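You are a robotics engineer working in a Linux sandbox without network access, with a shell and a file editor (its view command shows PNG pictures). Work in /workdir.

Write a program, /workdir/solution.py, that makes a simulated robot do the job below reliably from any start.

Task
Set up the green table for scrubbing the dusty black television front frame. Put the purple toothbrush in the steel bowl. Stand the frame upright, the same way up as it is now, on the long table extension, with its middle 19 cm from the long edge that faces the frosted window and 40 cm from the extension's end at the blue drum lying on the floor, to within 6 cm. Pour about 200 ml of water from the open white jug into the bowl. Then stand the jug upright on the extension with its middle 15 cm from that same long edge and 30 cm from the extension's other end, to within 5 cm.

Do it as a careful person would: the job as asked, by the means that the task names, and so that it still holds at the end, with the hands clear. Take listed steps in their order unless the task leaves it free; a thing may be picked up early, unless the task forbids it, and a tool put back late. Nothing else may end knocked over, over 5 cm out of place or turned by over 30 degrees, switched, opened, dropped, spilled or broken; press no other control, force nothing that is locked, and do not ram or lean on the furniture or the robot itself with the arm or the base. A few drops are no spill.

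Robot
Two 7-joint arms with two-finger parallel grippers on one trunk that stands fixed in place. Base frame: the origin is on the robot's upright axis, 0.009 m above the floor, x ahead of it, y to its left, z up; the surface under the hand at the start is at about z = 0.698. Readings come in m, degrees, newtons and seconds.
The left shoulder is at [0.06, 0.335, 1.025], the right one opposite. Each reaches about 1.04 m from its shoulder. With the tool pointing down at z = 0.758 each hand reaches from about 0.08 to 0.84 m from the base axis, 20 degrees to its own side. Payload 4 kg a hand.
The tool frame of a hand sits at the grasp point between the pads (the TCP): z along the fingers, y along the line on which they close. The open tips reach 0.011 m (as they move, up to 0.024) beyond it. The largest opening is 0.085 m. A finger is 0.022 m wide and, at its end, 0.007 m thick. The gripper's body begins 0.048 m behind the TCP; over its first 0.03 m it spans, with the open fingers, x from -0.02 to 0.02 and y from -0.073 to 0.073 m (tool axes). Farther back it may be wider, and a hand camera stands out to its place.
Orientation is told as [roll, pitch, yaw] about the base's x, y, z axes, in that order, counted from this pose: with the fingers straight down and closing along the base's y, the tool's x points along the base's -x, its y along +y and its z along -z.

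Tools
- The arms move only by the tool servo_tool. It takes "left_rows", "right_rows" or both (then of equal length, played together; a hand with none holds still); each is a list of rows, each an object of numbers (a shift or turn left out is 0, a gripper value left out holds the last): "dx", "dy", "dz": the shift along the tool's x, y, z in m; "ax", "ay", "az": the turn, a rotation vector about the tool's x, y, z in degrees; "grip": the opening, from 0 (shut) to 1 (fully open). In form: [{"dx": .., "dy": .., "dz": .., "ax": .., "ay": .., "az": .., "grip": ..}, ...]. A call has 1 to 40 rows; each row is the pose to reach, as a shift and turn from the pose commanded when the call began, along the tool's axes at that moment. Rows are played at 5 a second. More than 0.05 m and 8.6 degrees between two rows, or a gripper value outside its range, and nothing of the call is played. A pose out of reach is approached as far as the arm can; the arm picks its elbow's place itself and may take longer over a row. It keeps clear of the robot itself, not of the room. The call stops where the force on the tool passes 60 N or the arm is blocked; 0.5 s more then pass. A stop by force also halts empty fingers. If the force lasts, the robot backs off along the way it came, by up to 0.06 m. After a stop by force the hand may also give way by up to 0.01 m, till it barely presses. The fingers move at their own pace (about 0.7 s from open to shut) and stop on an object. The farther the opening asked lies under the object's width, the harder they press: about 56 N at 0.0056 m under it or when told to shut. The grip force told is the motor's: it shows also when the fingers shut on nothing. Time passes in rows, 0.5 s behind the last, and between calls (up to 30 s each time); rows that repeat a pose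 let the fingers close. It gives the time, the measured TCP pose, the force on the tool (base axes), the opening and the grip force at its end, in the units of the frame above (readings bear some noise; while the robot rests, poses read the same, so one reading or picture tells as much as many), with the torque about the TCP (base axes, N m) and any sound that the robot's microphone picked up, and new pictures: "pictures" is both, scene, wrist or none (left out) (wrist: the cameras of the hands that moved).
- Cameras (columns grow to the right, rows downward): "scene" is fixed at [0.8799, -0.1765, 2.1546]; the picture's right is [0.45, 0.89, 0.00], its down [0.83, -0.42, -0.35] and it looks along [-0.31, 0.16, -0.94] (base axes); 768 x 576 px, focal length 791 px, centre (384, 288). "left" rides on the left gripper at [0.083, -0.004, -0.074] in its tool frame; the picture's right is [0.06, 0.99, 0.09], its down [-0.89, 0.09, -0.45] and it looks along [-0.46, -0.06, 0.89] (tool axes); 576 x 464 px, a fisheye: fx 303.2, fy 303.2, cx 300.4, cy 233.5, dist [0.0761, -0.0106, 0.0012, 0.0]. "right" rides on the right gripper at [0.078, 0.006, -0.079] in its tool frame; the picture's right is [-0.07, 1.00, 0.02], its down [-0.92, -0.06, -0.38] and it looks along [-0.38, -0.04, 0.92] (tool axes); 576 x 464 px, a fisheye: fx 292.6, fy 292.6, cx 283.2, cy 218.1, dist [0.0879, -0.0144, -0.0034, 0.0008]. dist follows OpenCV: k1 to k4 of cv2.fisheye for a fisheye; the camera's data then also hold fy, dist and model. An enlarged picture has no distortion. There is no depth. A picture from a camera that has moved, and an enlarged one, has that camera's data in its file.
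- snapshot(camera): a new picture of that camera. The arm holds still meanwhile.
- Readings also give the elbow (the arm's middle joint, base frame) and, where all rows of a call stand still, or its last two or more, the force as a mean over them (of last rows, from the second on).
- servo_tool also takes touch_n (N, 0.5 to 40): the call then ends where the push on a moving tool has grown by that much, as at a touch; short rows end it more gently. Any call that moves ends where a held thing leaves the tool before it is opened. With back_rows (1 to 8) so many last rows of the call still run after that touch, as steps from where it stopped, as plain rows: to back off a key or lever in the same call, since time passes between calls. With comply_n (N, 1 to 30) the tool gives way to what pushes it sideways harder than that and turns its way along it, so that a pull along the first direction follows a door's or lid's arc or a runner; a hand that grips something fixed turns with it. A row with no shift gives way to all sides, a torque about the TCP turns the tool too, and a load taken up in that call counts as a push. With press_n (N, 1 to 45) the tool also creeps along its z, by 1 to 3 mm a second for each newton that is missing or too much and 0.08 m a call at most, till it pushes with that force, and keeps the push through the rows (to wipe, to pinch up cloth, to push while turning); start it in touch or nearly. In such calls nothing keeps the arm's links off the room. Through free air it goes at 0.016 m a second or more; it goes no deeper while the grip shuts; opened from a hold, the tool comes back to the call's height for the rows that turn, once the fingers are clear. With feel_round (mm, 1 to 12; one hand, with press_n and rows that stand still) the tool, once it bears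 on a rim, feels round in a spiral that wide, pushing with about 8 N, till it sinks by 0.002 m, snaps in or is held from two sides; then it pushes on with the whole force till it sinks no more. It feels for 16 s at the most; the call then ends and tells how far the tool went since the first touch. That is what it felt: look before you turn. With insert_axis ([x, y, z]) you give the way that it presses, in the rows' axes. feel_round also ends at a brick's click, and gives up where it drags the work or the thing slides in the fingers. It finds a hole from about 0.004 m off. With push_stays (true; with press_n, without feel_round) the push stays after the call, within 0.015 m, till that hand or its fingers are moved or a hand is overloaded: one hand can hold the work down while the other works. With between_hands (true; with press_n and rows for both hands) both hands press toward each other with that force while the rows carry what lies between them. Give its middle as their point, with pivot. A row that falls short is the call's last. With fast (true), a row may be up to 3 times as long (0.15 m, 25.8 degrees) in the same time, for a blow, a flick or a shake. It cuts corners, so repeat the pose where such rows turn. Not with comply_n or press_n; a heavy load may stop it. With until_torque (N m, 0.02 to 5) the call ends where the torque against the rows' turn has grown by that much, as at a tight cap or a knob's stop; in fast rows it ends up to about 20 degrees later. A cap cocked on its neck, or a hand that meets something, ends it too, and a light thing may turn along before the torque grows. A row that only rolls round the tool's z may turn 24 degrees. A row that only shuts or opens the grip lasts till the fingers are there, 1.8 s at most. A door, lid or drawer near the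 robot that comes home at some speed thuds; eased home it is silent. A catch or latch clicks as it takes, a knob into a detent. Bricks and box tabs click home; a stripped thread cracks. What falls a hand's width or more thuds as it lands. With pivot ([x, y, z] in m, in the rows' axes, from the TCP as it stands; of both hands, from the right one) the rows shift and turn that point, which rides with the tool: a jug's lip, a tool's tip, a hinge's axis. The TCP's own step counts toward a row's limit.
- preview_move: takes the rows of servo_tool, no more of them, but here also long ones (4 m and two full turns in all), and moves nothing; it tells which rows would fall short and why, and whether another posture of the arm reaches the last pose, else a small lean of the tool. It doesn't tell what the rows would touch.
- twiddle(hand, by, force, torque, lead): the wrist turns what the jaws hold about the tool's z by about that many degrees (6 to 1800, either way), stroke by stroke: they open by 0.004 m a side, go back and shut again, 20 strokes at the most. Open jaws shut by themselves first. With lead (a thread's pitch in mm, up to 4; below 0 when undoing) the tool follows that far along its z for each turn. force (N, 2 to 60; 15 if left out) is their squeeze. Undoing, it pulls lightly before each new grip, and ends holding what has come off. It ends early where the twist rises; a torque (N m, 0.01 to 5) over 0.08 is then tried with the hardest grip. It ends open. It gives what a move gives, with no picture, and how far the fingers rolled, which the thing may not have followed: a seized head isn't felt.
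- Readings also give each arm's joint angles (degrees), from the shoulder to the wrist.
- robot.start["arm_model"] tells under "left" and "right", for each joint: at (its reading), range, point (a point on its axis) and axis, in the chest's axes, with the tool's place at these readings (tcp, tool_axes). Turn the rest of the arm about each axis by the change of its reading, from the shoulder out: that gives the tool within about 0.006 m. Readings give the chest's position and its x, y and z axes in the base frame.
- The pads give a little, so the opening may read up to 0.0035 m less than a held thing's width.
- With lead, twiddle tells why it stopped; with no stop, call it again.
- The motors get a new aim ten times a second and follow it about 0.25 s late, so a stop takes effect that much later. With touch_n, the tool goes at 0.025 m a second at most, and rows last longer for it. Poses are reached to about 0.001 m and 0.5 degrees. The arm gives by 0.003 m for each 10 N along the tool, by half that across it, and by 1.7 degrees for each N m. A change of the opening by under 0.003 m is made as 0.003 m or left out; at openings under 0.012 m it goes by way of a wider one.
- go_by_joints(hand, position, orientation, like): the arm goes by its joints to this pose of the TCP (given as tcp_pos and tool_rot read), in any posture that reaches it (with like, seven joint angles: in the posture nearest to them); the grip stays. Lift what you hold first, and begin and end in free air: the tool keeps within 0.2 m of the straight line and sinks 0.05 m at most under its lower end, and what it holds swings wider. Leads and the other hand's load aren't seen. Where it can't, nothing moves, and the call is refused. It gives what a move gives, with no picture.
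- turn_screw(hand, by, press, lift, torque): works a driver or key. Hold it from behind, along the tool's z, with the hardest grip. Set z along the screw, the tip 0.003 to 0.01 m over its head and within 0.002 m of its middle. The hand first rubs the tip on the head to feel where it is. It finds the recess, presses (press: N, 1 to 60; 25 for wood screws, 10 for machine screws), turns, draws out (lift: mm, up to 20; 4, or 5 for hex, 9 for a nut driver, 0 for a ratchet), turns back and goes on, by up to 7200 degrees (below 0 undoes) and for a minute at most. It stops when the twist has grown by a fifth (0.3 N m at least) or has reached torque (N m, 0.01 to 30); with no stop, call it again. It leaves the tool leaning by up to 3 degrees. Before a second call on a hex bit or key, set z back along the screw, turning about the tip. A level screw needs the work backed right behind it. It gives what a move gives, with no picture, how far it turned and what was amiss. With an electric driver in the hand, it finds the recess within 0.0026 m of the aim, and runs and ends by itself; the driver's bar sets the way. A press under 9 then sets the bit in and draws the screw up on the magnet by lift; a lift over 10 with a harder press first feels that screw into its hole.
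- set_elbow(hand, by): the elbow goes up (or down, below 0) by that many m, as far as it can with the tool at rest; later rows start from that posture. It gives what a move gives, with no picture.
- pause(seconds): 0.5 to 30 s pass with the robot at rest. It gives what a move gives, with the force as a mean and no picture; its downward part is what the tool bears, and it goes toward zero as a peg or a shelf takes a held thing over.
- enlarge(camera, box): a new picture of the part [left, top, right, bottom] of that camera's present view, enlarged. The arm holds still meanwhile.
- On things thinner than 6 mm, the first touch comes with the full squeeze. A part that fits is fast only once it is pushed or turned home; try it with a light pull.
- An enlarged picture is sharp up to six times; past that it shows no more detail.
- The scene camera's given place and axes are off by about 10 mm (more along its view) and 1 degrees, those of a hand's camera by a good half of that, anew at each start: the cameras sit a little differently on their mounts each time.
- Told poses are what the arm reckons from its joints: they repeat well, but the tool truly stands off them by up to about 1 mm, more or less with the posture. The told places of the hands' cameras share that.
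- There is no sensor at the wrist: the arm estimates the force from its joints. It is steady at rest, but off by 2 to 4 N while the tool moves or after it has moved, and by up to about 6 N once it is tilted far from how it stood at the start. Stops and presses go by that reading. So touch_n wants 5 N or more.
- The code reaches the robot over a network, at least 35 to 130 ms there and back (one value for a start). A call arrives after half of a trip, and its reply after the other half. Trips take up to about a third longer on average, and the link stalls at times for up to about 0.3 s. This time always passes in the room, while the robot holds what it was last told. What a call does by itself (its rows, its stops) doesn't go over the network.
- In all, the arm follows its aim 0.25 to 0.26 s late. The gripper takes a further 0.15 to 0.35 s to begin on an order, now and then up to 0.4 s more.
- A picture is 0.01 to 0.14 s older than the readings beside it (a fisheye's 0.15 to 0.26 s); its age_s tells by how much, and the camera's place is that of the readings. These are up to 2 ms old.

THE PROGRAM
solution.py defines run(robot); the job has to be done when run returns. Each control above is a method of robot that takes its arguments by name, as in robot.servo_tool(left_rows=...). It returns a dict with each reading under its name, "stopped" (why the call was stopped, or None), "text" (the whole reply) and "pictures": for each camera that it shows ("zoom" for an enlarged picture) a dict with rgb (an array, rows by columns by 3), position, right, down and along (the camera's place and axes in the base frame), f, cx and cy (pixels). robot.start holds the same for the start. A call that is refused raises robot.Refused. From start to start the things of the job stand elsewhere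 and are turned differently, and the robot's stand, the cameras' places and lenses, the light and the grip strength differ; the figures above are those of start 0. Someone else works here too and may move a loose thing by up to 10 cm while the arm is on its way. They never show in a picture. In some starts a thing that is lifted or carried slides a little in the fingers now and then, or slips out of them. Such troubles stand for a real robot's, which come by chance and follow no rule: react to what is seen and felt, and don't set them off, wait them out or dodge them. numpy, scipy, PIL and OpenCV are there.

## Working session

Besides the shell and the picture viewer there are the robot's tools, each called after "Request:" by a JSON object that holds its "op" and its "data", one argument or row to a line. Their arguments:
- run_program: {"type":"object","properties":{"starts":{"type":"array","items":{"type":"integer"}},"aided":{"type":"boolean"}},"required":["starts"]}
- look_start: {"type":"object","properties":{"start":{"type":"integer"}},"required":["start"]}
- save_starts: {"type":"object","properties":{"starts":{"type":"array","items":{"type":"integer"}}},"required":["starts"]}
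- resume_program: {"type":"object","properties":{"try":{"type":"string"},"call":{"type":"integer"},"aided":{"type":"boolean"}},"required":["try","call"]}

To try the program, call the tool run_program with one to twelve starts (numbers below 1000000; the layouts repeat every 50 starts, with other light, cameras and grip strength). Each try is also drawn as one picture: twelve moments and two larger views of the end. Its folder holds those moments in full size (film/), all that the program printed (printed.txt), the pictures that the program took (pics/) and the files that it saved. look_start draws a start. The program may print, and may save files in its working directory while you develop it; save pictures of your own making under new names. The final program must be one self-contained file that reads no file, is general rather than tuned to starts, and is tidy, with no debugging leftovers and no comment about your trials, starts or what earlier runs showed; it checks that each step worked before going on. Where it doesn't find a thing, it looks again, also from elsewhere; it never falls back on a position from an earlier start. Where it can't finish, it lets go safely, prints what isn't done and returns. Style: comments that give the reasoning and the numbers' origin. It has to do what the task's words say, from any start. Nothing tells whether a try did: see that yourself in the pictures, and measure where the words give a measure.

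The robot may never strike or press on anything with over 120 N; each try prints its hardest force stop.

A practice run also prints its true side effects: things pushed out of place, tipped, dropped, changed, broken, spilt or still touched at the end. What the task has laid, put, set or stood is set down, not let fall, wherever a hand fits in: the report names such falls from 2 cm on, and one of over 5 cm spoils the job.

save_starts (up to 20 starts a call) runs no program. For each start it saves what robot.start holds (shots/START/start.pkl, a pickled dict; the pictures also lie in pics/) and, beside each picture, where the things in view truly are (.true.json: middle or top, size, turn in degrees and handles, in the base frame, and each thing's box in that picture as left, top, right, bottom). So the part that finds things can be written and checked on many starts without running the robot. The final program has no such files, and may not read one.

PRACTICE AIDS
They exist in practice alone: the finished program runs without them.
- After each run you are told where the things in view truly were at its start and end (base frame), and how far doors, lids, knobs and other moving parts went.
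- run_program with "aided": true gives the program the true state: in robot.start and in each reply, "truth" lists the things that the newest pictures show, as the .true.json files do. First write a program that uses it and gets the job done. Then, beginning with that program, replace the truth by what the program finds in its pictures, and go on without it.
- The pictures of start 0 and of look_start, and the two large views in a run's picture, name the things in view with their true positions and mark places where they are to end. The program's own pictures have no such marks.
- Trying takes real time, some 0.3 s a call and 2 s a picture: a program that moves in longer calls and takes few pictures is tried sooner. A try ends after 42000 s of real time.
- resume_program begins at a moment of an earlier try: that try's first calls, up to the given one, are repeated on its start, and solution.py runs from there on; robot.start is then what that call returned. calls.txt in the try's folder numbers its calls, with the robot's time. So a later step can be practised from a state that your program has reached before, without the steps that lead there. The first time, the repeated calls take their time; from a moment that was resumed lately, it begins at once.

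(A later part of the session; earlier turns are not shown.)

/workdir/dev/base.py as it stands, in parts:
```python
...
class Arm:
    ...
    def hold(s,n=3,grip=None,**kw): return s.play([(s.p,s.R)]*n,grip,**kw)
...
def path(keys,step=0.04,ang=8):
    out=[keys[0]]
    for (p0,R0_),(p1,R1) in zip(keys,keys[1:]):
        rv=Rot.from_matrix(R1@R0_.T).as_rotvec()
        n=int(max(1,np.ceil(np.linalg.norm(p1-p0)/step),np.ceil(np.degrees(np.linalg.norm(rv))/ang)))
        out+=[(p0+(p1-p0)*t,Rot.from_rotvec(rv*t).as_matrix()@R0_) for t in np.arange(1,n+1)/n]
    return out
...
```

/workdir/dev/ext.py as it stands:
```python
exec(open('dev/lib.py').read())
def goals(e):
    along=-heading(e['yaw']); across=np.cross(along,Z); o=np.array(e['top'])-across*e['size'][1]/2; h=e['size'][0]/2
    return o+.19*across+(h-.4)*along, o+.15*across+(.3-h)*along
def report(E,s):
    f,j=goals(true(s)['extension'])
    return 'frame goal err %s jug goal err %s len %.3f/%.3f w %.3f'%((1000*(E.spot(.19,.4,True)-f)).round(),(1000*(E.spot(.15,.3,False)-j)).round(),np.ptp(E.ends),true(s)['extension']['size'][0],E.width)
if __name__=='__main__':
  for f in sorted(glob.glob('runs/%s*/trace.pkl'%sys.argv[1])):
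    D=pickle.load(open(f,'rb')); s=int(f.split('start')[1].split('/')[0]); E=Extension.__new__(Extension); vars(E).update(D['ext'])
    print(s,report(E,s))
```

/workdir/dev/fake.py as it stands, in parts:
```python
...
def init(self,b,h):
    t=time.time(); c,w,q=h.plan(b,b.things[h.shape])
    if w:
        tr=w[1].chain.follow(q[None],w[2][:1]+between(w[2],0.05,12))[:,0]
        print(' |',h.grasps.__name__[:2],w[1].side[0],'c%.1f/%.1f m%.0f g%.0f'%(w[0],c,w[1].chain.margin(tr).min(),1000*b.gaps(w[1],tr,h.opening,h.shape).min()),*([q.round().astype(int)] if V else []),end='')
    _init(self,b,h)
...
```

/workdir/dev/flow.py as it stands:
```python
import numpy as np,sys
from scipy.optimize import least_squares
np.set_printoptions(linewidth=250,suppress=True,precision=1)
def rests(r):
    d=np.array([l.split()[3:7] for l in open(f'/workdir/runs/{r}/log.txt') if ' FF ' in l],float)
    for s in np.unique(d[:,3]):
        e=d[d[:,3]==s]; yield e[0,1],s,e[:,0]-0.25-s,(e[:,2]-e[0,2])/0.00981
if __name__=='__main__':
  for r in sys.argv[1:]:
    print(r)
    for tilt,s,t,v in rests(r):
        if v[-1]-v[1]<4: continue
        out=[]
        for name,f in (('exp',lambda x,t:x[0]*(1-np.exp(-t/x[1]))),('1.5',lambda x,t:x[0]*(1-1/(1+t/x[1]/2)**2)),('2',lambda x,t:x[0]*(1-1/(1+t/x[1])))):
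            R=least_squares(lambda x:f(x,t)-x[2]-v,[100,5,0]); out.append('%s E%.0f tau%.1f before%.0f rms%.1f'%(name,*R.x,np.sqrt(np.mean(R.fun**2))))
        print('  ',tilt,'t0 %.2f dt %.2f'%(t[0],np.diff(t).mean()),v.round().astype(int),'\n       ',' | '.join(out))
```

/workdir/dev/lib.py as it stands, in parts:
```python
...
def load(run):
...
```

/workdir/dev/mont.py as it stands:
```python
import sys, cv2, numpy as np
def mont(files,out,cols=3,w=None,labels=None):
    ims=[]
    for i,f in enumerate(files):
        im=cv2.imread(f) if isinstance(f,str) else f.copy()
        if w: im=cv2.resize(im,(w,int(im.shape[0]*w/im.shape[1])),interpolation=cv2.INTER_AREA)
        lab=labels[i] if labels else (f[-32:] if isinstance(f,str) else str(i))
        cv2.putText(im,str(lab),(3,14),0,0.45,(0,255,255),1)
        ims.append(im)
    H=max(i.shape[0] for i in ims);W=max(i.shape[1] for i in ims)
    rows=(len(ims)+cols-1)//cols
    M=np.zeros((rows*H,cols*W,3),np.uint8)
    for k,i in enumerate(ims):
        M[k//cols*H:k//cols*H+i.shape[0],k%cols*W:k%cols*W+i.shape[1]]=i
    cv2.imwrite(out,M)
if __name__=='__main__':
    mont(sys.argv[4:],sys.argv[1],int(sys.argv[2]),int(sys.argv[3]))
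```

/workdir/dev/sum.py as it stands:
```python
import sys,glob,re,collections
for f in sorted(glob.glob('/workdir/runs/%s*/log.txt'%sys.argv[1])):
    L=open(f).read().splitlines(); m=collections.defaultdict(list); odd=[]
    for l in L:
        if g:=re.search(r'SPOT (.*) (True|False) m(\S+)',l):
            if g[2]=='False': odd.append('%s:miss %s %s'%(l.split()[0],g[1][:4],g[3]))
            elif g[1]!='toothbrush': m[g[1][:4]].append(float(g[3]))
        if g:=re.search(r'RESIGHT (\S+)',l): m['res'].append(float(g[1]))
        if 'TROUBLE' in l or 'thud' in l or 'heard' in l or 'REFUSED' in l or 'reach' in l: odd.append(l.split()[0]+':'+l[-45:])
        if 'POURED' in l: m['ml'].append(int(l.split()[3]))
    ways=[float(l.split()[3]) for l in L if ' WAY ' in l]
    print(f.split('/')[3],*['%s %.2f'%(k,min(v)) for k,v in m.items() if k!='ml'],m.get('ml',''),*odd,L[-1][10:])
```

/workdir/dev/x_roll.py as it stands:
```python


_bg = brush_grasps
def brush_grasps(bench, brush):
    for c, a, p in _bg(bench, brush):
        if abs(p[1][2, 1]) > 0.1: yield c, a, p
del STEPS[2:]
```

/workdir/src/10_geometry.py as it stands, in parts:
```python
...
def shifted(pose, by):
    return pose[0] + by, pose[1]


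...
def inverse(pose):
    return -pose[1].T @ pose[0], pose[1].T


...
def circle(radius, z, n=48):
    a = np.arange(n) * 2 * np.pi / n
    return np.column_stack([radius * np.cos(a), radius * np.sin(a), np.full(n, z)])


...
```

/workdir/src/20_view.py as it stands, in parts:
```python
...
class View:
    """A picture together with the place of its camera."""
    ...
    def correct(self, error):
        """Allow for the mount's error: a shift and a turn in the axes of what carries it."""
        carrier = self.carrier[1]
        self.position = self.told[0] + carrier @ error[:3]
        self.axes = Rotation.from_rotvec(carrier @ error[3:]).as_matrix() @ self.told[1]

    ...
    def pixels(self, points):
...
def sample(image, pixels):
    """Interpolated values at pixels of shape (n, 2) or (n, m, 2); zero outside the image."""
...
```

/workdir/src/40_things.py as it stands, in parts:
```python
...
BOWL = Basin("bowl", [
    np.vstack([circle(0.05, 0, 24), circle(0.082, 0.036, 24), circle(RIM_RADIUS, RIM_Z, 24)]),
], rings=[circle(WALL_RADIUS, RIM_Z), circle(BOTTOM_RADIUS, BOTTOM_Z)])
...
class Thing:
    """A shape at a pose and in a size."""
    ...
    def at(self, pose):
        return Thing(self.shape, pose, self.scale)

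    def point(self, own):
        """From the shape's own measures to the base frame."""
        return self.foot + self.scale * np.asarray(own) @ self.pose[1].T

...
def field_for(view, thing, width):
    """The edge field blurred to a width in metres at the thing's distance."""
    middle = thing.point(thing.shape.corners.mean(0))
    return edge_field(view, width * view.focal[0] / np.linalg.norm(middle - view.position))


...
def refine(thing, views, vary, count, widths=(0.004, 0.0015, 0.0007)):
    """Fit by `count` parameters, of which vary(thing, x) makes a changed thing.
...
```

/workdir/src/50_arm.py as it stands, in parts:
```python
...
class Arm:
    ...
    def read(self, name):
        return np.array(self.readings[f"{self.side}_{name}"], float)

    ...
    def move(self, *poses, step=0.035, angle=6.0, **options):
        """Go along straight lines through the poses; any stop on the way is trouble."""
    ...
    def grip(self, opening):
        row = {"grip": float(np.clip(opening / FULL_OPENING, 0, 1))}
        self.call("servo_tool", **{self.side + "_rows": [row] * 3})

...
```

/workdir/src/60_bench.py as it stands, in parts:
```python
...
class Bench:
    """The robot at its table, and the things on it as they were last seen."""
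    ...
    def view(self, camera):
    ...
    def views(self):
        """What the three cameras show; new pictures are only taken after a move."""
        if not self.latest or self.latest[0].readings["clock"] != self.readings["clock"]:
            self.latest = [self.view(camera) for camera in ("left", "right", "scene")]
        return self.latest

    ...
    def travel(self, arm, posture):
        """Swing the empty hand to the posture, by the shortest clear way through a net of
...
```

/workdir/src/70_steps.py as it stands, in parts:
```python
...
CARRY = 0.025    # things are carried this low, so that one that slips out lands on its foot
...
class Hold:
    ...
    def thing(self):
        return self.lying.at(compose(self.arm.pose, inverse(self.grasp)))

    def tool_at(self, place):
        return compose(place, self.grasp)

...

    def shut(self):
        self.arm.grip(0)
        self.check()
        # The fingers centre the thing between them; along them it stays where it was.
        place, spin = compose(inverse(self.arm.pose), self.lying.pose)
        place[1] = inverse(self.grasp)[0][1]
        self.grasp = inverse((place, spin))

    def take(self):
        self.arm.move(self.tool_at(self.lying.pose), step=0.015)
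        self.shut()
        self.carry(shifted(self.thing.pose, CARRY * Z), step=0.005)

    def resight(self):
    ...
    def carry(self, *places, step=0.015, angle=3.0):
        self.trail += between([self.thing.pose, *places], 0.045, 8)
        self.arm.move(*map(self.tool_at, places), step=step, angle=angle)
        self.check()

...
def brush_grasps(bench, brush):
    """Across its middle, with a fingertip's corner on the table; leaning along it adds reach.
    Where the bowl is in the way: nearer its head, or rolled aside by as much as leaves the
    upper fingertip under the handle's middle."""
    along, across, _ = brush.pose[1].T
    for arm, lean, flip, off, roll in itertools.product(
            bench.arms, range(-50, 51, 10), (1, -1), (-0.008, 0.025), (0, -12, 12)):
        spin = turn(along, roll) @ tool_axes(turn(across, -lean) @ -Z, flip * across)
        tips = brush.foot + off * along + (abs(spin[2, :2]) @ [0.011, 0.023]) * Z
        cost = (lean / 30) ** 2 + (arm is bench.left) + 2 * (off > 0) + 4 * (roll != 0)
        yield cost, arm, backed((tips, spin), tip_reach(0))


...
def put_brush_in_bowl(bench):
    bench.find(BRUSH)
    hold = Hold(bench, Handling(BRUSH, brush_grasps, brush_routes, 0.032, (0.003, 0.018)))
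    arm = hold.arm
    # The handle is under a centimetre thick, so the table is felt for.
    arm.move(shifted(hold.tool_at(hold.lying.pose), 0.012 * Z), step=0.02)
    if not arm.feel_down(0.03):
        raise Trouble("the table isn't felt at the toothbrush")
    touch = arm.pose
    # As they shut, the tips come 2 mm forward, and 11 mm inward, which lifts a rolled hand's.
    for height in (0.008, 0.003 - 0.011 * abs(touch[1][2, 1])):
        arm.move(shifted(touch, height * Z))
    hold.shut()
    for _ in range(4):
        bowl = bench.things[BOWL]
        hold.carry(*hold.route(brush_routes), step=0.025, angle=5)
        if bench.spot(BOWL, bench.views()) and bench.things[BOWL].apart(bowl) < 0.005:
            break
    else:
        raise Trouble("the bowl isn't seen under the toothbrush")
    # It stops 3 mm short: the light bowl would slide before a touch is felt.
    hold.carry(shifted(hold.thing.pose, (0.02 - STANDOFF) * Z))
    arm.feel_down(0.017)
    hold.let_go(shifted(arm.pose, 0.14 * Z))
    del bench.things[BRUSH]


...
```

```bash
cd /workdir && awk '$1>=33' runs/020_start110/log.txt | grep -v "go_by\|SPOT jug\|SPOT tele\|SPOT bowl" | cut -c1-125 | head -48; for s in 103 121; do grep -E "servo.* w 0\.0[01]" runs/020_start$s/log.txt | cut -c1-85; done; grep -h -m1 -E "servo.* w 0\.0[01]" runs/019*/log.txt | awk '{printf "%s ", $(NF-9>0?14:14)}'
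```

```text
 37  91.7 servo r 3 [0.6776, 0.067, 0.8375] F [-1.2, 0.8, 1.2] w 0.0853 0.0 [  29   60  -25   57 -134  -56  -35] 
 40  91.7 SPOT toothbrush True m0.00 [0.7269 0.0664] 25.4 s0.949 err [-4. -2.  0.] yaw -0.6 tilt 0/0 (n40) 0.5s
 41  95.8 servo r 3 [0.6782, 0.0671, 0.838] F [-2.2, 1.0, 1.5] w 0.0321 0.0 [  30   60  -25   56 -134  -57  -35] 
 42  97.1 servo r 4 [0.7102, 0.0637, 0.7669] F [-0.6, 0.7, 1.3] w 0.0321 0.1 [  29   69  -24   50 -132  -53  -34] 
 43 100.3 servo r 19 [0.7101, 0.0639, 0.7537] F [-1.7, 1.1, 3.1] w 0.0321 0.0 [  29   70  -24   50 -131  -52  -34] STOP stopp
 44 101.1 servo r 1 [0.7095, 0.064, 0.7608] F [-0.9, 1.4, 0.0] w 0.0321 0.1 [  29   69  -24   51 -131  -53  -34] 
 45 101.8 servo r 1 [0.7107, 0.0633, 0.755] F [-2.0, 1.0, 1.5] w 0.0321 0.0 [  29   70  -24   50 -131  -52  -34] 
 46 103.6 servo r 3 [0.7102, 0.064, 0.7551] F [-1.9, 1.2, 2.1] w 0.0116 37.9 [  28   70  -24   50 -131  -52  -34] 
 46 103.6 WAY 0.00 right [  29.   70.  -24.   51. -131.  -52.  -34.]
 47 105.0 servo r 18 [0.7104, 0.0637, 0.8424] F [-0.3, 1.1, 0.6] w 0.0 28.5 [  28   64  -28   47 -133  -61  -29] STOP stopped
 47 105.0 TROUBLE the right arm stopped: stopped in row 4 (right hand): the held thing left the tool; the commanded pose is n
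 48 106.7 servo r 3 [0.7104, 0.0637, 0.8425] F [-0.5, 1.3, 0.8] w 0.0321 0.1 [  28   64  -28   47 -133  -61  -29] 
 49 108.5 servo r 6 [0.6749, 0.0663, 0.9257] F [-0.7, 1.0, 0.6] w 0.0321 0.0 [  28   55  -30   50 -135  -67  -30] 
 57 121.2 SPOT toothbrush True m0.00 [0.7322 0.0528] 23.0 s0.966 err [0. 1. 2.] yaw 0.0 tilt 90/0 (n57) 0.5s
 57 121.2 WAY 4.44 right [  30.   59.  -23.   57. -136.  -56.  -36.]
 62 135.7 servo r 3 [0.6801, 0.0549, 0.8374] F [0.4, 0.5, 0.5] w 0.0853 0.1 [  29   59  -23   57 -135  -56  -37] 
 65 135.7 SPOT toothbrush True m0.00 [0.7339 0.0552] 22.8 s1.016 err [2. 3. 2.] yaw -0.2 tilt 90/0 (n65) 0.5s
 66 139.8 servo r 3 [0.6801, 0.0549, 0.8374] F [0.3, 0.5, 0.5] w 0.0316 0.1 [  29   59  -23   57 -135  -56  -37] 
 67 141.3 servo r 4 [0.717, 0.0534, 0.7662] F [-1.0, 1.2, 1.5] w 0.0316 0.1 [  28   69  -23   49 -133  -54  -34] 
 68 144.6 servo r 19 [0.7176, 0.0535, 0.7537] F [-2.0, 1.2, 2.6] w 0.0316 0.2 [  28   70  -23   49 -133  -53  -35] STOP stopp
 69 145.4 servo r 1 [0.7172, 0.0533, 0.7613] F [-1.9, 1.8, 0.1] w 0.0316 0.2 [  28   69  -23   49 -133  -54  -35] 
 70 146.1 servo r 1 [0.7173, 0.0537, 0.7543] F [-1.5, 1.6, 0.6] w 0.0316 0.1 [  28   70  -23   49 -133  -53  -35] 
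 71 147.8 servo r 3 [0.7172, 0.0537, 0.7547] F [-2.2, 1.3, 2.2] w 0.0092 38.0 [  28   70  -23   49 -133  -53  -35] 
 71 147.8 WAY 0.00 right [  29.   70.  -23.   49. -133.  -53.  -35.]
 72 149.1 servo r 18 [0.7176, 0.0541, 0.8444] F [-1.7, 2.2, -1.2] w 0.0 30.7 [  28   64  -26   46 -135  -62  -30] STOP stoppe
 72 149.1 TROUBLE the right arm stopped: stopped in row 4 (right hand): the held thing left the tool; the commanded pose is n
 73 150.8 servo r 3 [0.7171, 0.0541, 0.8441] F [-1.0, 1.3, -1.2] w 0.0321 0.1 [  28   64  -26   46 -135  -62  -30] 
 74 152.8 servo r 7 [0.6832, 0.0578, 0.9278] F [-0.9, 1.8, 0.3] w 0.0321 0.0 [  29   56  -29   48 -136  -68  -31] 
 82 165.3 SPOT toothbrush True m0.00 [0.7274 0.0542] 25.6 s0.967 err [-1.  1.  2.] yaw 0.6 tilt 90/0 (n82) 0.5s
 82 165.3 WAY 4.44 right [  29.   58.  -23.   60. -135.  -54.  -35.]
 87 179.7 servo r 3 [0.6755, 0.0538, 0.8375] F [-0.4, 1.8, 1.1] w 0.0853 0.0 [  28   59  -25   60 -134  -55  -35] 
 90 179.7 SPOT toothbrush True m0.00 [0.7294 0.0568] 25.4 s1.021 err [1. 4. 2.] yaw 0.4 tilt 90/0 (n90) 0.5s
 91 183.8 servo r 3 [0.6754, 0.0538, 0.8374] F [-0.4, 1.9, 1.0] w 0.0316 0.0 [  28   59  -25   60 -134  -55  -35] 
 92 185.3 servo r 4 [0.7124, 0.054, 0.7666] F [-1.0, 1.0, 0.8] w 0.0316 0.1 [  28   68  -24   52 -132  -53  -34] 
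 93 188.7 servo r 19 [0.7134, 0.0542, 0.7539] F [0.5, 1.6, 2.4] w 0.0316 0.0 [  28   69  -24   52 -131  -51  -35] STOP stoppe
 94 189.4 servo r 1 [0.7129, 0.054, 0.7607] F [-0.7, 2.4, -0.1] w 0.0316 0.1 [  28   69  -24   52 -131  -52  -34] 
 95 190.1 servo r 1 [0.7132, 0.0545, 0.7551] F [-0.4, 1.5, 1.3] w 0.0316 0.1 [  28   69  -24   52 -131  -52  -34] 
 96 191.9 servo r 3 [0.7132, 0.0545, 0.7553] F [-0.4, 1.6, 1.8] w 0.0092 37.8 [  28   69  -24   52 -131  -52  -35] 
 96 191.9 WAY 0.03 right [  28.   69.  -24.   52. -131.  -51.  -35.]
 97 196.0 servo r 18 [0.512, -0.1481, 0.9027] F [1.7, 1.4, -0.6] w 0.0092 38.0 [  10   45  -35   76 -148  -82  -18] 
101 198.1 servo r 5 [0.5124, -0.148, 0.8319] F [1.3, 2.6, 0.5] w 0.0092 37.8 [  11   51  -33   80 -145  -74  -22] 
102 200.8 servo r 11 [0.5119, -0.1482, 0.8147] F [-0.5, 2.2, 0.7] w 0.0092 37.3 [  11   52  -32   81 -144  -72  -23] 
103 202.6 servo r 3 [0.5119, -0.1482, 0.8147] F [-0.5, 2.3, 0.8] w 0.0316 0.1 [  11   52  -32   81 -144  -72  -23] 
104 205.1 servo r 10 [0.5124, -0.1481, 0.9559] F [-1.0, 1.7, -0.3] w 0.0316 0.1 [  10   42  -36   71 -149  -89  -16] 
112 218.6 REAL 286 s, cpu 41 s
 45  98.3 servo r 3 [0.803, 0.0541, 0.7546] F [1.5, 1.4, 0.0] w 0.0111 33.0 [ 43  74 
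 46 102.3 servo r 16 [0.6898, -0.1481, 0.9036] F [0.7, -1.0, -1.2] w 0.0111 32.8 [ 34
 50 104.5 servo r 5 [0.6893, -0.1484, 0.8334] F [1.6, -0.7, -1.9] w 0.0111 33.1 [ 35 
 51 107.3 servo r 11 [0.6899, -0.1485, 0.8169] F [1.1, -0.6, 2.0] w 0.0111 32.7 [ 35 
 51 113.6 servo r 3 [0.8007, 0.0612, 0.768] F [-0.1, -0.9, 0.9] w 0.0112 41.5 [  28  
 52 117.7 servo r 18 [0.6452, -0.1696, 0.9146] F [0.1, 0.6, -2.8] w 0.0112 42.0 [   9
 56 119.8 servo r 5 [0.6459, -0.1707, 0.8448] F [0.7, -1.2, -2.1] w 0.0112 41.8 [   9
 57 122.6 servo r 11 [0.6459, -0.1708, 0.8296] F [-1.3, -2.6, 2.9] w 0.0112 42.0 [   
0.0109 0.0097 0.0112 0.0108 0.0108 0.0107 0.0109 0.0112 0.0112 0.0107 0.0096 0.0106 
```

```bash
cd /workdir && python3 - <<'EOF'
p='src/70_steps.py'; s=open(p).read()
s=s.replace("4 * (roll != 0)","7 * (roll != 0)")
s=s.replace('''    # As they shut, the tips come 2 mm forward, and 11 mm inward, which lifts a rolled hand's.
    for height in (0.008, 0.003 - 0.011 * abs(touch[1][2, 1])):
        arm.move(shifted(touch, height * Z))
    hold.shut()
''','''    # The tips come 2 mm forward as they shut, but a rolled hand's lower tip rises by more.
    rolled = abs(touch[1][2, 1]) > 0.1
    for height in (0.008, -0.002 if rolled else 0.003):
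        arm.move(shifted(touch, height * Z))
    hold.lift()
''')
s=s.replace('''    def shut(self):
        self.arm.grip(0)''','''    def lift(self):
        """Shut the fingers and lift slowly, so that a poor hold shows while the thing is low."""
        self.arm.grip(0)''')
s=s.replace('''        self.grasp = inverse((place, spin))

    def take(self):
        self.arm.move(self.tool_at(self.lying.pose), step=0.015)
        self.shut()
        self.carry(shifted(self.thing.pose, CARRY * Z), step=0.005)
''','''        self.grasp = inverse((place, spin))
        self.carry(shifted(self.thing.pose, CARRY * Z), step=0.005)

    def take(self):
        self.arm.move(self.tool_at(self.lying.pose), step=0.015)
        self.lift()
''')
open(p,'w').write(s)
EOF
./b dev/x_roll.py
```

```text
1678 solution.py
```

Request:
{"op": "run_program", "data": {
  "starts": [110,124,127],
  "aided": true
}}

```text
start 110: the program ran to its end; ended at 133 s after 66 calls; force stops 0; side effects: none; picture: runs/021_start110/film.png
truly, at the start (base frame, m): purple toothbrush middle [0.731, 0.068, 0.732], turned 26.0 degrees; wash bowl middle [0.544, -0.142, 0.769], turned -176.0 degrees; television front frame middle [0.715, 0.292, 0.889], turned -70.0 degrees; table extension top [0.416, -0.015, 0.724], turned -88.0 degrees; water jug middle [0.307, -0.243, 0.858], turned -74.0 degrees
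truly, at the end (base frame, m): purple toothbrush middle [0.522, -0.156, 0.784], turned 29.0 degrees; wash bowl middle [0.551, -0.141, 0.769], turned -169.0 degrees; television front frame middle [0.715, 0.292, 0.889], turned -70.0 degrees; table extension top [0.416, -0.015, 0.724], turned -88.0 degrees; water jug middle [0.307, -0.243, 0.858], turned -74.0 degrees
truly, parts that move: pliers handle turns from 0 (shut) to 32 (open) degrees: 0.1 at the start, 0.1 to 0.1 on the way, 0.1 at the end; television channel up key slides from 0 (shut) to 2 (open) mm: -0 at the start, -0 to -0 on the way, -0 at the end; television channel down key slides from 0 (shut) to 2 (open) mm: -0 at the start, -0 to -0 on the way, -0 at the end; television volume up key slides from 0 (shut) to 2 (open) mm: -0 at the start, -0 to -0 on the way, -0 at the end; television volume down key slides from 0 (shut) to 2 (open) mm: -0 at the start, -0 to -0 on the way, -0 at the end; television menu key slides from 0 (shut) to 2 (open) mm: -0 at the start, -0 to -0 on the way, -0 at the end
All is done; about 0 ml are in the bowl.

start 124: the program ran to its end; ended at 116 s after 57 calls; force stops 0; side effects: none; picture: runs/021_start124/film.png
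truly, at the start (base frame, m): purple toothbrush middle [0.783, 0.082, 0.741], turned 28.0 degrees; wash bowl middle [0.628, -0.13, 0.779], turned -177.0 degrees; television front frame middle [0.755, 0.309, 0.901], turned -67.0 degrees; table extension top [0.467, -0.02, 0.733], turned -85.0 degrees; water jug middle [0.417, -0.248, 0.87], turned -82.0 degrees
truly, at the end (base frame, m): purple toothbrush middle [0.6, -0.145, 0.795], turned 28.0 degrees; wash bowl middle [0.629, -0.13, 0.779], turned -177.0 degrees; television front frame middle [0.755, 0.309, 0.901], turned -67.0 degrees; table extension top [0.467, -0.02, 0.733], turned -85.0 degrees; water jug middle [0.417, -0.248, 0.87], turned -82.0 degrees
truly, parts that move: pliers handle turns from 0 (shut) to 32 (open) degrees: 0.1 at the start, 0.1 to 0.1 on the way, 0.1 at the end; television channel up key slides from 0 (shut) to 2 (open) mm: -0 at the start, -0 to -0 on the way, -0 at the end; television channel down key slides from 0 (shut) to 2 (open) mm: -0 at the start, -0 to -0 on the way, -0 at the end; television volume up key slides from 0 (shut) to 2 (open) mm: -0 at the start, -0 to -0 on the way, -0 at the end; television volume down key slides from 0 (shut) to 2 (open) mm: -0 at the start, -0 to -0 on the way, -0 at the end; television menu key slides from 0 (shut) to 2 (open) mm: -0 at the start, -0 to -0 on the way, -0 at the end
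All is done; about 0 ml are in the bowl.

start 127: the program ran to its end; ended at 129 s after 61 calls; force stops 0; side effects: none; picture: runs/021_start127/film.png
truly, at the start (base frame, m): purple toothbrush middle [0.802, 0.026, 0.721], turned 21.0 degrees; wash bowl middle [0.691, -0.192, 0.758], turned 177.0 degrees; television front frame middle [0.805, 0.251, 0.878], turned -74.0 degrees; table extension top [0.482, -0.031, 0.713], turned -93.0 degrees; water jug middle [0.422, -0.153, 0.847], turned -61.0 degrees
truly, at the end (base frame, m): purple toothbrush middle [0.665, -0.203, 0.774], turned 21.0 degrees; wash bowl middle [0.695, -0.19, 0.758], turned 176.0 degrees; television front frame middle [0.805, 0.251, 0.878], turned -74.0 degrees; table extension top [0.482, -0.031, 0.713], turned -93.0 degrees; water jug middle [0.422, -0.153, 0.847], turned -61.0 degrees
truly, parts that move: pliers handle turns from 0 (shut) to 32 (open) degrees: 0.1 at the start, 0.1 to 0.1 on the way, 0.1 at the end; television channel up key slides from 0 (shut) to 2 (open) mm: -0 at the start, -0 to -0 on the way, -0 at the end; television channel down key slides from 0 (shut) to 2 (open) mm: -0 at the start, -0 to -0 on the way, -0 at the end; television volume up key slides from 0 (shut) to 2 (open) mm: -0 at the start, -0 to -0 on the way, -0 at the end; television volume down key slides from 0 (shut) to 2 (open) mm: -0 at the start, -0 to -0 on the way, -0 at the end; television menu key slides from 0 (shut) to 2 (open) mm: -0 at the start, -0 to -0 on the way, -0 at the end; television power key slides from 0 (shut) to 2 (open) mm: -0 at the start, -0 to -0 on the way, -0 at the end
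All is done; about 0 ml are in the bowl.
```

```bash
cd /workdir; cat > dev/x_look.py <<'EOF'


_run0 = run
def run(robot):
    B = []; init = Bench.__init__
    def init2(self, r): init(self, r); B.append(self)
    Bench.__init__ = init2
    _run0(robot); b = B[0]; bowl = b.things[BOWL]
    b.travel(b.right, np.array([20.0, 25, 0, 60, 0, 95, 0]))
    for cam in ("scene", "right"):
        v = b.view(cam); p = v.pixels(bowl.point(BOWL.corners)); h, w = v.free.shape
        robot.enlarge(camera=cam, box=[int(x) for x in np.r_[np.maximum(p.min(0) - 4, 0), np.minimum(p.max(0) + 4, [w, h])]])
EOF
./b dev/x_look.py
```

```text
1683 solution.py
```

Request:
{"op": "run_program", "data": {
  "starts": [57,60,61,66,68,77]
}}

```text
start 57: the program ran to its end; ended at 327 s after 201 calls; force stops 0; side effects: none; picture: runs/022_start57/film.png
truly, at the start (base frame, m): purple toothbrush middle [0.803, 0.094, 0.719], turned 26.0 degrees; wash bowl middle [0.661, -0.099, 0.755], turned 8.0 degrees; television front frame middle [0.786, 0.315, 0.873], turned -69.0 degrees; table extension top [0.494, 0.009, 0.711], turned -88.0 degrees; water jug middle [0.397, -0.165, 0.843], turned -93.0 degrees
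truly, at the end (base frame, m): purple toothbrush middle [0.636, -0.112, 0.771], turned 27.0 degrees; wash bowl middle [0.664, -0.098, 0.755], turned 8.0 degrees; television front frame middle [0.496, 0.232, 0.873], turned -58.0 degrees; table extension top [0.494, 0.009, 0.711], turned -88.0 degrees; water jug middle [0.478, -0.332, 0.843], turned -170.0 degrees
truly, parts that move: pliers handle turns from 0 (shut) to 32 (open) degrees: 0.1 at the start, 0.1 to 0.1 on the way, 0.1 at the end; television channel up key slides from 0 (shut) to 1 (open) mm: -0 at the start, -0 to -0 on the way, -0 at the end; television channel down key slides from 0 (shut) to 1 (open) mm: -0 at the start, -0 to -0 on the way, -0 at the end; television volume up key slides from 0 (shut) to 1 (open) mm: -0 at the start, -0 to -0 on the way, -0 at the end; television volume down key slides from 0 (shut) to 1 (open) mm: -0 at the start, -0 to -0 on the way, -0 at the end; television menu key slides from 0 (shut) to 1 (open) mm: -0 at the start, -0 to -0 on the way, -0 at the end; television power key slides from 0 (shut) to 1 (open) mm: -0 at the start, -0 to -0 on the way, -0 at the end
All is done; about 207 ml are in the bowl.

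start 60: the program ran to its end; ended at 321 s after 182 calls; force stops 0; side effects: none; picture: runs/022_start60/film.png
truly, at the start (base frame, m): purple toothbrush middle [0.731, 0.068, 0.732], turned 26.0 degrees; wash bowl middle [0.544, -0.142, 0.769], turned -176.0 degrees; television front frame middle [0.715, 0.292, 0.889], turned -70.0 degrees; table extension top [0.416, -0.015, 0.724], turned -88.0 degrees; water jug middle [0.307, -0.243, 0.858], turned -74.0 degrees
truly, at the end (base frame, m): purple toothbrush middle [0.481, -0.184, 0.785], turned 25.0 degrees; wash bowl middle [0.51, -0.17, 0.769], turned 178.0 degrees; television front frame middle [0.403, 0.219, 0.889], turned -59.0 degrees; table extension top [0.416, -0.015, 0.724], turned -88.0 degrees; water jug middle [0.386, -0.367, 0.858], turned -159.0 degrees
truly, parts that move: pliers handle turns from 0 (shut) to 32 (open) degrees: 0.1 at the start, 0.1 to 0.1 on the way, 0.1 at the end; television channel up key slides from 0 (shut) to 2 (open) mm: -0 at the start, -0 to -0 on the way, -0 at the end; television channel down key slides from 0 (shut) to 2 (open) mm: -0 at the start, -0 to -0 on the way, -0 at the end; television volume up key slides from 0 (shut) to 2 (open) mm: -0 at the start, -0 to -0 on the way, -0 at the end; television volume down key slides from 0 (shut) to 2 (open) mm: -0 at the start, -0 to -0 on the way, -0 at the end; television menu key slides from 0 (shut) to 2 (open) mm: -0 at the start, -0 to -0 on the way, -0 at the end; television power key slides from 0 (shut) to 2 (open) mm: -0 at the start, -0 to -0 on the way, -0 at the end
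All is done; about 205 ml are in the bowl.

start 61: the program ran to its end; ended at 307 s after 176 calls; force stops 0; side effects: none; picture: runs/022_start61/film.png
truly, at the start (base frame, m): purple toothbrush middle [0.761, 0.128, 0.713], turned 29.0 degrees; wash bowl middle [0.624, -0.065, 0.75], turned -85.0 degrees; television front frame middle [0.731, 0.346, 0.867], turned -66.0 degrees; table extension top [0.458, 0.027, 0.706], turned -85.0 degrees; water jug middle [0.373, -0.13, 0.837], turned 78.0 degrees
truly, at the end (base frame, m): purple toothbrush middle [0.597, -0.08, 0.765], turned 28.0 degrees; wash bowl middle [0.625, -0.065, 0.75], turned -85.0 degrees; television front frame middle [0.439, 0.258, 0.867], turned -55.0 degrees; table extension top [0.458, 0.027, 0.706], turned -85.0 degrees; water jug middle [0.452, -0.313, 0.837], turned -154.0 degrees
truly, parts that move: pliers handle turns from 0 (shut) to 32 (open) degrees: 0.1 at the start, 0.1 to 0.1 on the way, 0.1 at the end; television channel up key slides from 0 (shut) to 1 (open) mm: -0 at the start, -0 to -0 on the way, -0 at the end; television channel down key slides from 0 (shut) to 1 (open) mm: -0 at the start, -0 to -0 on the way, -0 at the end; television volume up key slides from 0 (shut) to 1 (open) mm: -0 at the start, -0 to -0 on the way, -0 at the end; television volume down key slides from 0 (shut) to 1 (open) mm: -0 at the start, -0 to -0 on the way, -0 at the end; television menu key slides from 0 (shut) to 1 (open) mm: -0 at the start, -0 to -0 on the way, -0 at the end; television power key slides from 0 (shut) to 1 (open) mm: -0 at the start, -0 to -0 on the way, -0 at the end
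All is done; about 208 ml are in the bowl.

start 66: the program ran to its end; ended at 352 s after 221 calls; force stops 0; side effects: none; picture: runs/022_start66/film.png
truly, at the start (base frame, m): purple toothbrush middle [0.807, -0.035, 0.707], turned 21.0 degrees; wash bowl middle [0.651, -0.239, 0.743], turned -93.0 degrees; television front frame middle [0.809, 0.186, 0.861], turned -74.0 degrees; table extension top [0.491, -0.092, 0.699], turned -93.0 degrees; water jug middle [0.415, -0.194, 0.831], turned -174.0 degrees
truly, at the end (base frame, m): purple toothbrush middle [0.625, -0.247, 0.758], turned 21.0 degrees; wash bowl middle [0.655, -0.237, 0.743], turned -93.0 degrees; television front frame middle [0.504, 0.137, 0.861], turned -93.0 degrees; table extension top [0.491, -0.092, 0.699], turned -93.0 degrees; water jug middle [0.437, -0.427, 0.831], turned -169.0 degrees
truly, parts that move: pliers handle turns from 0 (shut) to 32 (open) degrees: 0.1 at the start, 0.1 to 0.1 on the way, 0.1 at the end; television channel up key slides from 0 (shut) to 1 (open) mm: -0 at the start, -0 to -0 on the way, -0 at the end; television channel down key slides from 0 (shut) to 1 (open) mm: -0 at the start, -0 to -0 on the way, -0 at the end; television volume up key slides from 0 (shut) to 1 (open) mm: -0 at the start, -0 to -0 on the way, -0 at the end; television volume down key slides from 0 (shut) to 1 (open) mm: -0 at the start, -0 to -0 on the way, -0 at the end; television menu key slides from 0 (shut) to 1 (open) mm: -0 at the start, -0 to -0 on the way, -0 at the end
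While trying to put the toothbrush in the bowl: the right arm stopped: stopped in row 4 (right hand): the held thing left the tool; the commanded pose is now the measured one.
All is done; about 199 ml are in the bowl.

start 68: the program ran to its end; ended at 309 s after 175 calls; force stops 0; side effects: none; picture: runs/022_start68/film.png
truly, at the start (base frame, m): purple toothbrush middle [0.806, 0.079, 0.722], turned 29.0 degrees; wash bowl middle [0.713, -0.144, 0.759], turned 3.0 degrees; television front frame middle [0.779, 0.302, 0.878], turned -67.0 degrees; table extension top [0.497, -0.022, 0.714], turned -85.0 degrees; water jug middle [0.456, -0.123, 0.848], turned 179.0 degrees
truly, at the end (base frame, m): purple toothbrush middle [0.689, -0.153, 0.774], turned 29.0 degrees; wash bowl middle [0.719, -0.14, 0.759], turned 2.0 degrees; television front frame middle [0.468, 0.211, 0.878], turned -70.0 degrees; table extension top [0.497, -0.022, 0.714], turned -85.0 degrees; water jug middle [0.484, -0.38, 0.848], turned -158.0 degrees
truly, parts that move: pliers handle turns from 0 (shut) to 32 (open) degrees: 0.1 at the start, 0.1 to 0.1 on the way, 0.1 at the end; television channel up key slides from 0 (shut) to 2 (open) mm: -0 at the start, -0 to -0 on the way, -0 at the end; television channel down key slides from 0 (shut) to 2 (open) mm: -0 at the start, -0 to -0 on the way, -0 at the end; television volume up key slides from 0 (shut) to 2 (open) mm: -0 at the start, -0 to -0 on the way, -0 at the end; television menu key slides from 0 (shut) to 2 (open) mm: -0 at the start, -0 to -0 on the way, -0 at the end; television volume down key slides from 0 (shut) to 2 (open) mm: -0 at the start, -0 to -0 on the way, -0 at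 the end; television power key slides from 0 (shut) to 2 (open) mm: -0 at the start, -0 to -0 on the way, -0 at the end
All is done; about 190 ml are in the bowl.

start 77: the program ran to its end; ended at 302 s after 174 calls; force stops 0; side effects: none; picture: runs/022_start77/film.png
truly, at the start (base frame, m): purple toothbrush middle [0.802, 0.026, 0.721], turned 21.0 degrees; wash bowl middle [0.691, -0.192, 0.758], turned 177.0 degrees; television front frame middle [0.805, 0.251, 0.878], turned -74.0 degrees; table extension top [0.482, -0.031, 0.713], turned -93.0 degrees; water jug middle [0.422, -0.153, 0.847], turned -61.0 degrees
truly, at the end (base frame, m): purple toothbrush middle [0.666, -0.198, 0.774], turned 21.0 degrees; wash bowl middle [0.697, -0.189, 0.758], turned 176.0 degrees; television front frame middle [0.496, 0.21, 0.878], turned -78.0 degrees; table extension top [0.482, -0.031, 0.713], turned -93.0 degrees; water jug middle [0.424, -0.378, 0.847], turned -156.0 degrees
truly, parts that move: pliers handle turns from 0 (shut) to 32 (open) degrees: 0.1 at the start, 0.1 to 0.1 on the way, 0.1 at the end; television channel up key slides from 0 (shut) to 2 (open) mm: -0 at the start, -0 to -0 on the way, -0 at the end; television channel down key slides from 0 (shut) to 2 (open) mm: -0 at the start, -0 to -0 on the way, -0 at the end; television volume up key slides from 0 (shut) to 2 (open) mm: -0 at the start, -0 to -0 on the way, -0 at the end; television volume down key slides from 0 (shut) to 2 (open) mm: -0 at the start, -0 to -0 on the way, -0 at the end; television menu key slides from 0 (shut) to 2 (open) mm: -0 at the start, -0 to -0 on the way, -0 at the end
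All is done; about 198 ml are in the bowl.
```

```bash
cd /workdir; python3 dev/sum.py 022; python3 dev/ext.py 022; grep -B7 -A3 TROUBLE runs/022_start66/log.txt | cut -c1-110; grep "SPOT toothbrush" runs/022_start66/log.txt | cut -c1-80; grep "SPOT bowl" runs/022_start60/log.txt | cut -c1-70 | head -7; python3 - <<'EOF'
import pickle,cv2,numpy as np,glob
rows=[[],[]]
for f in sorted(glob.glob('/workdir/runs/022*/trace.pkl')):
    D=pickle.load(open(f,'rb'))
    for r,k in zip(rows,(D['views'][-3],D['views'][-1])): r.append(cv2.resize(cv2.imdecode(k['pic']['rgb'],1)[...,::-1],(300,300),interpolation=cv2.INTER_AREA))
cv2.imwrite('/tmp/b1.png',np.vstack([np.hstack(r) for r in rows]))
EOF
```

```text
022_start57 tele 0.40 bowl 0.44 jug 0.30 res 0.42 [15, 15, 16, 16, 16, 18, 82, 158, 207] REAL 3200 s, cpu 52 s
022_start60 tele 0.40 bowl 0.50 jug 0.30 res 0.42 [0, 0, 0, 18, 104, 205] REAL 3227 s, cpu 59 s
022_start61 tele 0.37 bowl 0.50 jug 0.47 res 0.40 [9, 40, 108, 208] REAL 2802 s, cpu 59 s
022_start66 tele 0.42 bowl 0.50 jug 0.45 res 0.41 [0, 0, 0, 0, 0, 0, 22, 128, 199] 40:miss jug 0.16 48:l; the commanded pose is now the measured one 63:miss jug 0.17 REAL 3776 s, cpu 59 s
022_start68 tele 0.43 bowl 0.47 jug 0.44 res 0.45 [0, 0, 0, 44, 136, 190] REAL 3107 s, cpu 56 s
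022_start77 tele 0.43 bowl 0.48 jug 0.48 res 0.44 [0, 0, 0, 40, 134, 198] REAL 3207 s, cpu 52 s
57 frame goal err [-4. -1.  1.] jug goal err [-4. -9.  1.] len 1.268/1.260 w 0.370
60 frame goal err [-2.  2.  1.] jug goal err [-6. -8.  1.] len 1.290/1.280 w 0.374
61 frame goal err [-7.  4. -1.] jug goal err [ -3. -11.  -1.] len 1.270/1.255 w 0.369
66 frame goal err [-3.  3.  1.] jug goal err [-5. -6.  1.] len 1.268/1.259 w 0.367
68 frame goal err [-2.  3. -0.] jug goal err [-6. -6. -0.] len 1.290/1.280 w 0.372
77 frame goal err [-3.  3. -0.] jug goal err [-7. -8. -0.] len 1.292/1.280 w 0.376
 43  97.0 servo r 19 [0.7882, -0.0425, 0.7243] F [-1.0, -1.2, 2.2] w 0.0321 0.0 [24 71  6 46 -8 43  3] STOP st
 44  97.8 servo r 1 [0.7875, -0.0425, 0.7319] F [-0.2, -1.2, 1.4] w 0.0321 0.1 [24 70  6 47 -8 43  3] 
 45  98.7 servo r 1 [0.7887, -0.0425, 0.7277] F [-0.1, -1.4, 0.9] w 0.0321 0.1 [24 71  6 46 -8 43  3] 
 46 100.6 servo r 3 [0.7886, -0.0426, 0.7275] F [-0.3, -1.4, 0.8] w 0.0108 69.2 [23 71  6 46 -8 43  3] 
 47 102.4 servo r 6 [0.7883, -0.0425, 0.7528] F [0.8, -2.1, -0.4] w 0.0108 59.1 [23 69  6 46 -7 45  3] 
 47 102.4 WAY 0.20 right [23. 69.  6. 46. -7. 45.  3.]
 48 103.7 servo r 16 [0.7886, -0.0424, 0.8336] F [-1.0, -1.3, -0.1] w 0.0 53.2 [23 63  6 43 -7 54  3] STOP sto
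 48 103.7 TROUBLE the right arm stopped: stopped in row 4 (right hand): the held thing left the tool; the comm
 49 105.4 servo r 3 [0.7886, -0.0422, 0.8337] F [-1.1, -1.3, 0.1] w 0.0321 0.1 [23 63  6 43 -7 54  3] 
 50 107.2 servo r 6 [0.7593, -0.0539, 0.9177] F [-1.0, -0.8, 0.5] w 0.0321 0.1 [24 54  6 49 -6 58  2] 
 51 108.1 go_by l 0 [0.3934, 0.6081, 1.22] F [-0.9, -2.5, -0.4] w 0.0853 0.1 [-38  15   2  57  -1 103   1] 
 28  47.8 SPOT toothbrush True m0.00 [ 0.8039 -0.0359] 20.9 s0.950  0.6s
 33  78.3 SPOT toothbrush True m0.00 [ 0.8052 -0.0348] 20.8 s0.968  0.4s
 40  88.1 SPOT toothbrush True m0.00 [ 0.8033 -0.0368] 20.9 s0.962  0.4s
 56 112.6 SPOT toothbrush True m0.00 [ 0.7943 -0.0397] 20.9 s0.917  0.5s
 63 122.5 SPOT toothbrush True m0.00 [ 0.792  -0.0411] 21.1 s0.960  0.4s
 27  47.1 SPOT bowl True m0.73 [ 0.5445 -0.1419] 0.0 s0.999  0.8s
 30  47.1 SPOT bowl True m0.56 [ 0.5444 -0.1406] 0.0 s0.990  0.2s
 36  85.7 SPOT bowl True m0.60 [ 0.5438 -0.1368] 0.0 s0.983  0.3s
 47 104.8 SPOT bowl True m0.57 [ 0.5105 -0.1704] 0.0 s0.991  0.3s
 51 106.7 SPOT bowl True m0.60 [ 0.51   -0.1706] 0.0 s0.992  0.3s
 60 120.7 SPOT bowl True m0.53 [ 0.5106 -0.1687] 0.0 s0.990  0.2s
 68 133.1 SPOT bowl True m0.55 [ 0.5109 -0.171 ] 0.0 s0.989  0.1s
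```

View /tmp/b1.png

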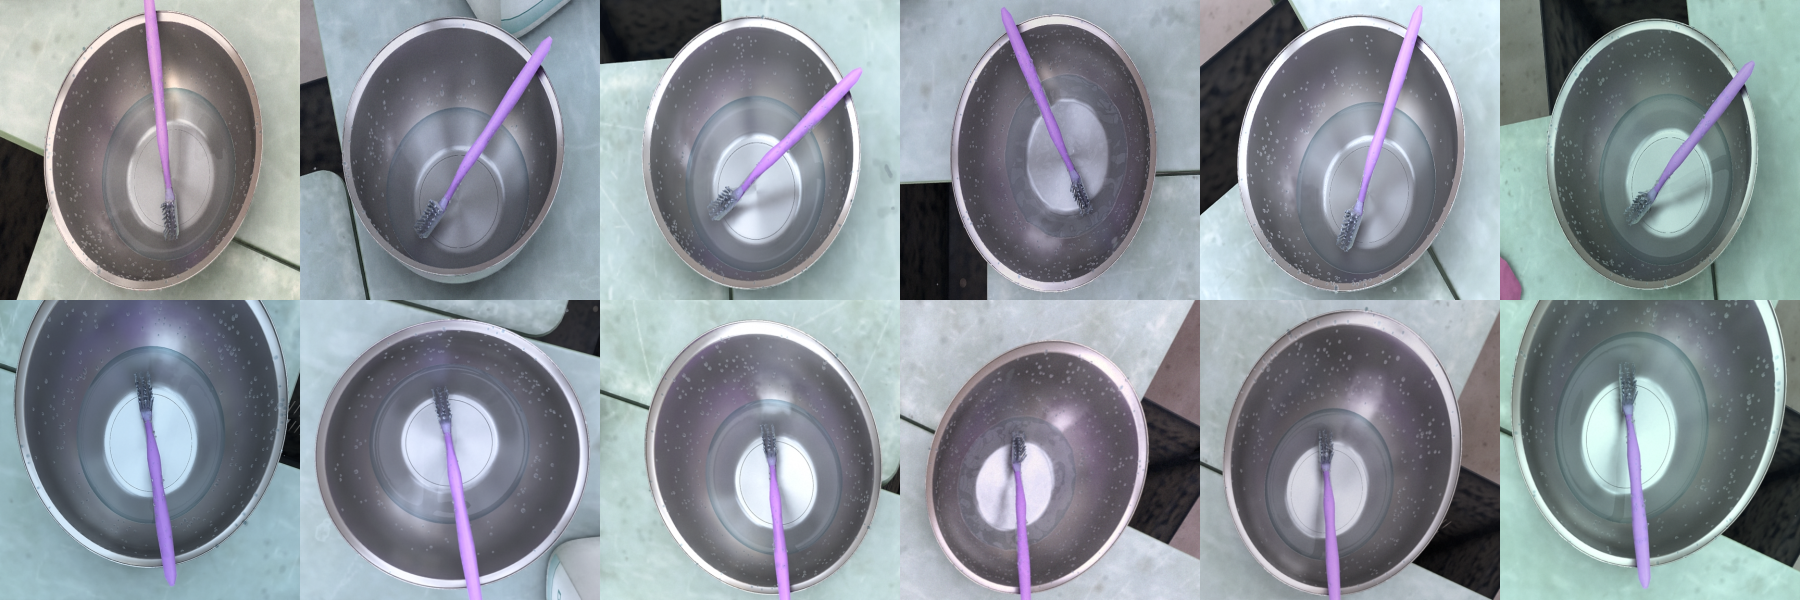

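```bash
cd /workdir && cat > dev/level.py <<'EOF'
exec(open('dev/lib.py').read())
from scipy.interpolate import PchipInterpolator
ims=[]
for f in sorted(glob.glob('runs/%s*/trace.pkl'%sys.argv[1])):
    D=pickle.load(open(f,'rb')); views=[]
    for k in (D['views'][-3],D['views'][-1]):
        p=dict(k['pic']); p['rgb']=cv2.imdecode(p['rgb'],1); v=View(p,k['cam'],k['o']); v.correct(D['errors'][v.camera]); v.free[:]=1; views.append(v)
    b=Thing(BOWL,*k['things']['bowl']); b,m=refine(b,views,standing,3)
    # each view gets its own small slide so that the bowl's own rings fit it exactly
    bs=[refine(b,[v],lambda t,x:t.at(shifted(t.pose,np.r_[x,0])),2,(0.0015,0.0007))[0] for v in views]
    R,Zs=np.arange(.055,.082,.0004),np.arange(.008,.04,.0004); S=np.zeros((len(R),len(Zs)))
    for v,t in zip(views,bs):
        F=field_for(v,t,0.0006)
        for i,r in enumerate(R):
            for j,z in enumerate(Zs):
                px=v.pixels(t.point(circle(r,z,120))); run=np.roll(px,-1,0)-np.roll(px,1,0); a=2*np.arctan2(run[:,0],-run[:,1])
                S[i,j]+=np.vdot(sample(F,px),np.c_[np.cos(a),np.sin(a)])/240
    i,j=np.unravel_index(S.argmax(),S.shape); r,z=R[i],Zs[j]
    zz=np.linspace(.002,z,100); cone=np.interp(zz,[.002,z],[.043,r]); bul=.043+(r-.043)*((zz-.002)/(z-.002))**.5
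    print(f[5:-10],'s%.3f r %.4f z %.4f score %.2f'%(b.scale,r,z,S.max()),'ml cone %.0f, rounded %.0f'%tuple(1e6*b.scale**3*np.pi*np.trapezoid(q**2,zz) for q in (cone,bul)))
    v,t=views[1],bs[1]; im=np.ascontiguousarray(v.rgb[...,::-1].astype(np.uint8))
    for q in v.pixels(t.point(np.vstack([circle(r,z,24),circle(.043,.002,24),circle(.092,.09,24)]))): cv2.circle(im,tuple(int(x) for x in q.round()),2,(0,0,255),-1)
    ims.append(cv2.resize(im,(450,450),interpolation=cv2.INTER_AREA))
cv2.imwrite('/tmp/a.png',np.hstack(ims[1:4]))
EOF
rm -f /tmp/a.png; python3 dev/level.py 022; python3 - <<'EOF'
import sys; sys.path.insert(0,'/workdir/dev')
from flow import *
for s in (57,61,66):
    print(s)
    for tilt,_,t,v in rests('022_start%d'%s): print('  ',tilt,np.diff(v).round().astype(int))
EOF
```

```text
022_start57 s0.989 r 0.0638 z 0.0264 score 0.63 ml cone 214, rounded 242
022_start60 s1.004 r 0.0666 z 0.0304 score 0.61 ml cone 275, rounded 314
022_start61 s0.987 r 0.0666 z 0.0300 score 0.68 ml cone 258, rounded 295
022_start66 s0.986 r 0.0626 z 0.0220 score 0.48 ml cone 170, rounded 191
022_start68 s1.004 r 0.0638 z 0.0272 score 0.65 ml cone 232, rounded 261
022_start77 s1.005 r 0.0658 z 0.0292 score 0.57 ml cone 260, rounded 296
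57
   96.0 [-1  8  2 -1 -1]
   98.0 [ 2  1 -3  0 -1]
   101.0 [-1 -2  4 -2  1]
   104.0 [ 8  2 -2]
   106.0 [6 0 1]
   108.0 [ 2 -4  1  1  4]
   111.0 [10 10  9  7  6]
   113.0 [13 12 10  9  4]
   114.0 [7 9 4 6 8]
61
   99.0 [ 1  3  1 -1  2]
   101.0 [-45   5   5   0   5]
   104.0 [13  9  8  8 10]
   106.0 [22 17 10  9 12]
66
   90.0 [ -1  27   6  23 -55]
   92.0 [-3  3 -1 -2  0]
   95.0 [ 1 -1]
   97.0 [ 3 -1  0]
   100.0 [-17   0  -2]
   102.0 [-4 -1  2]
   105.0 [5 3 2 4 0]
   108.0 [20 18 12 12 10]
   108.0 [10  9  8  7  7  4  1  4]
```

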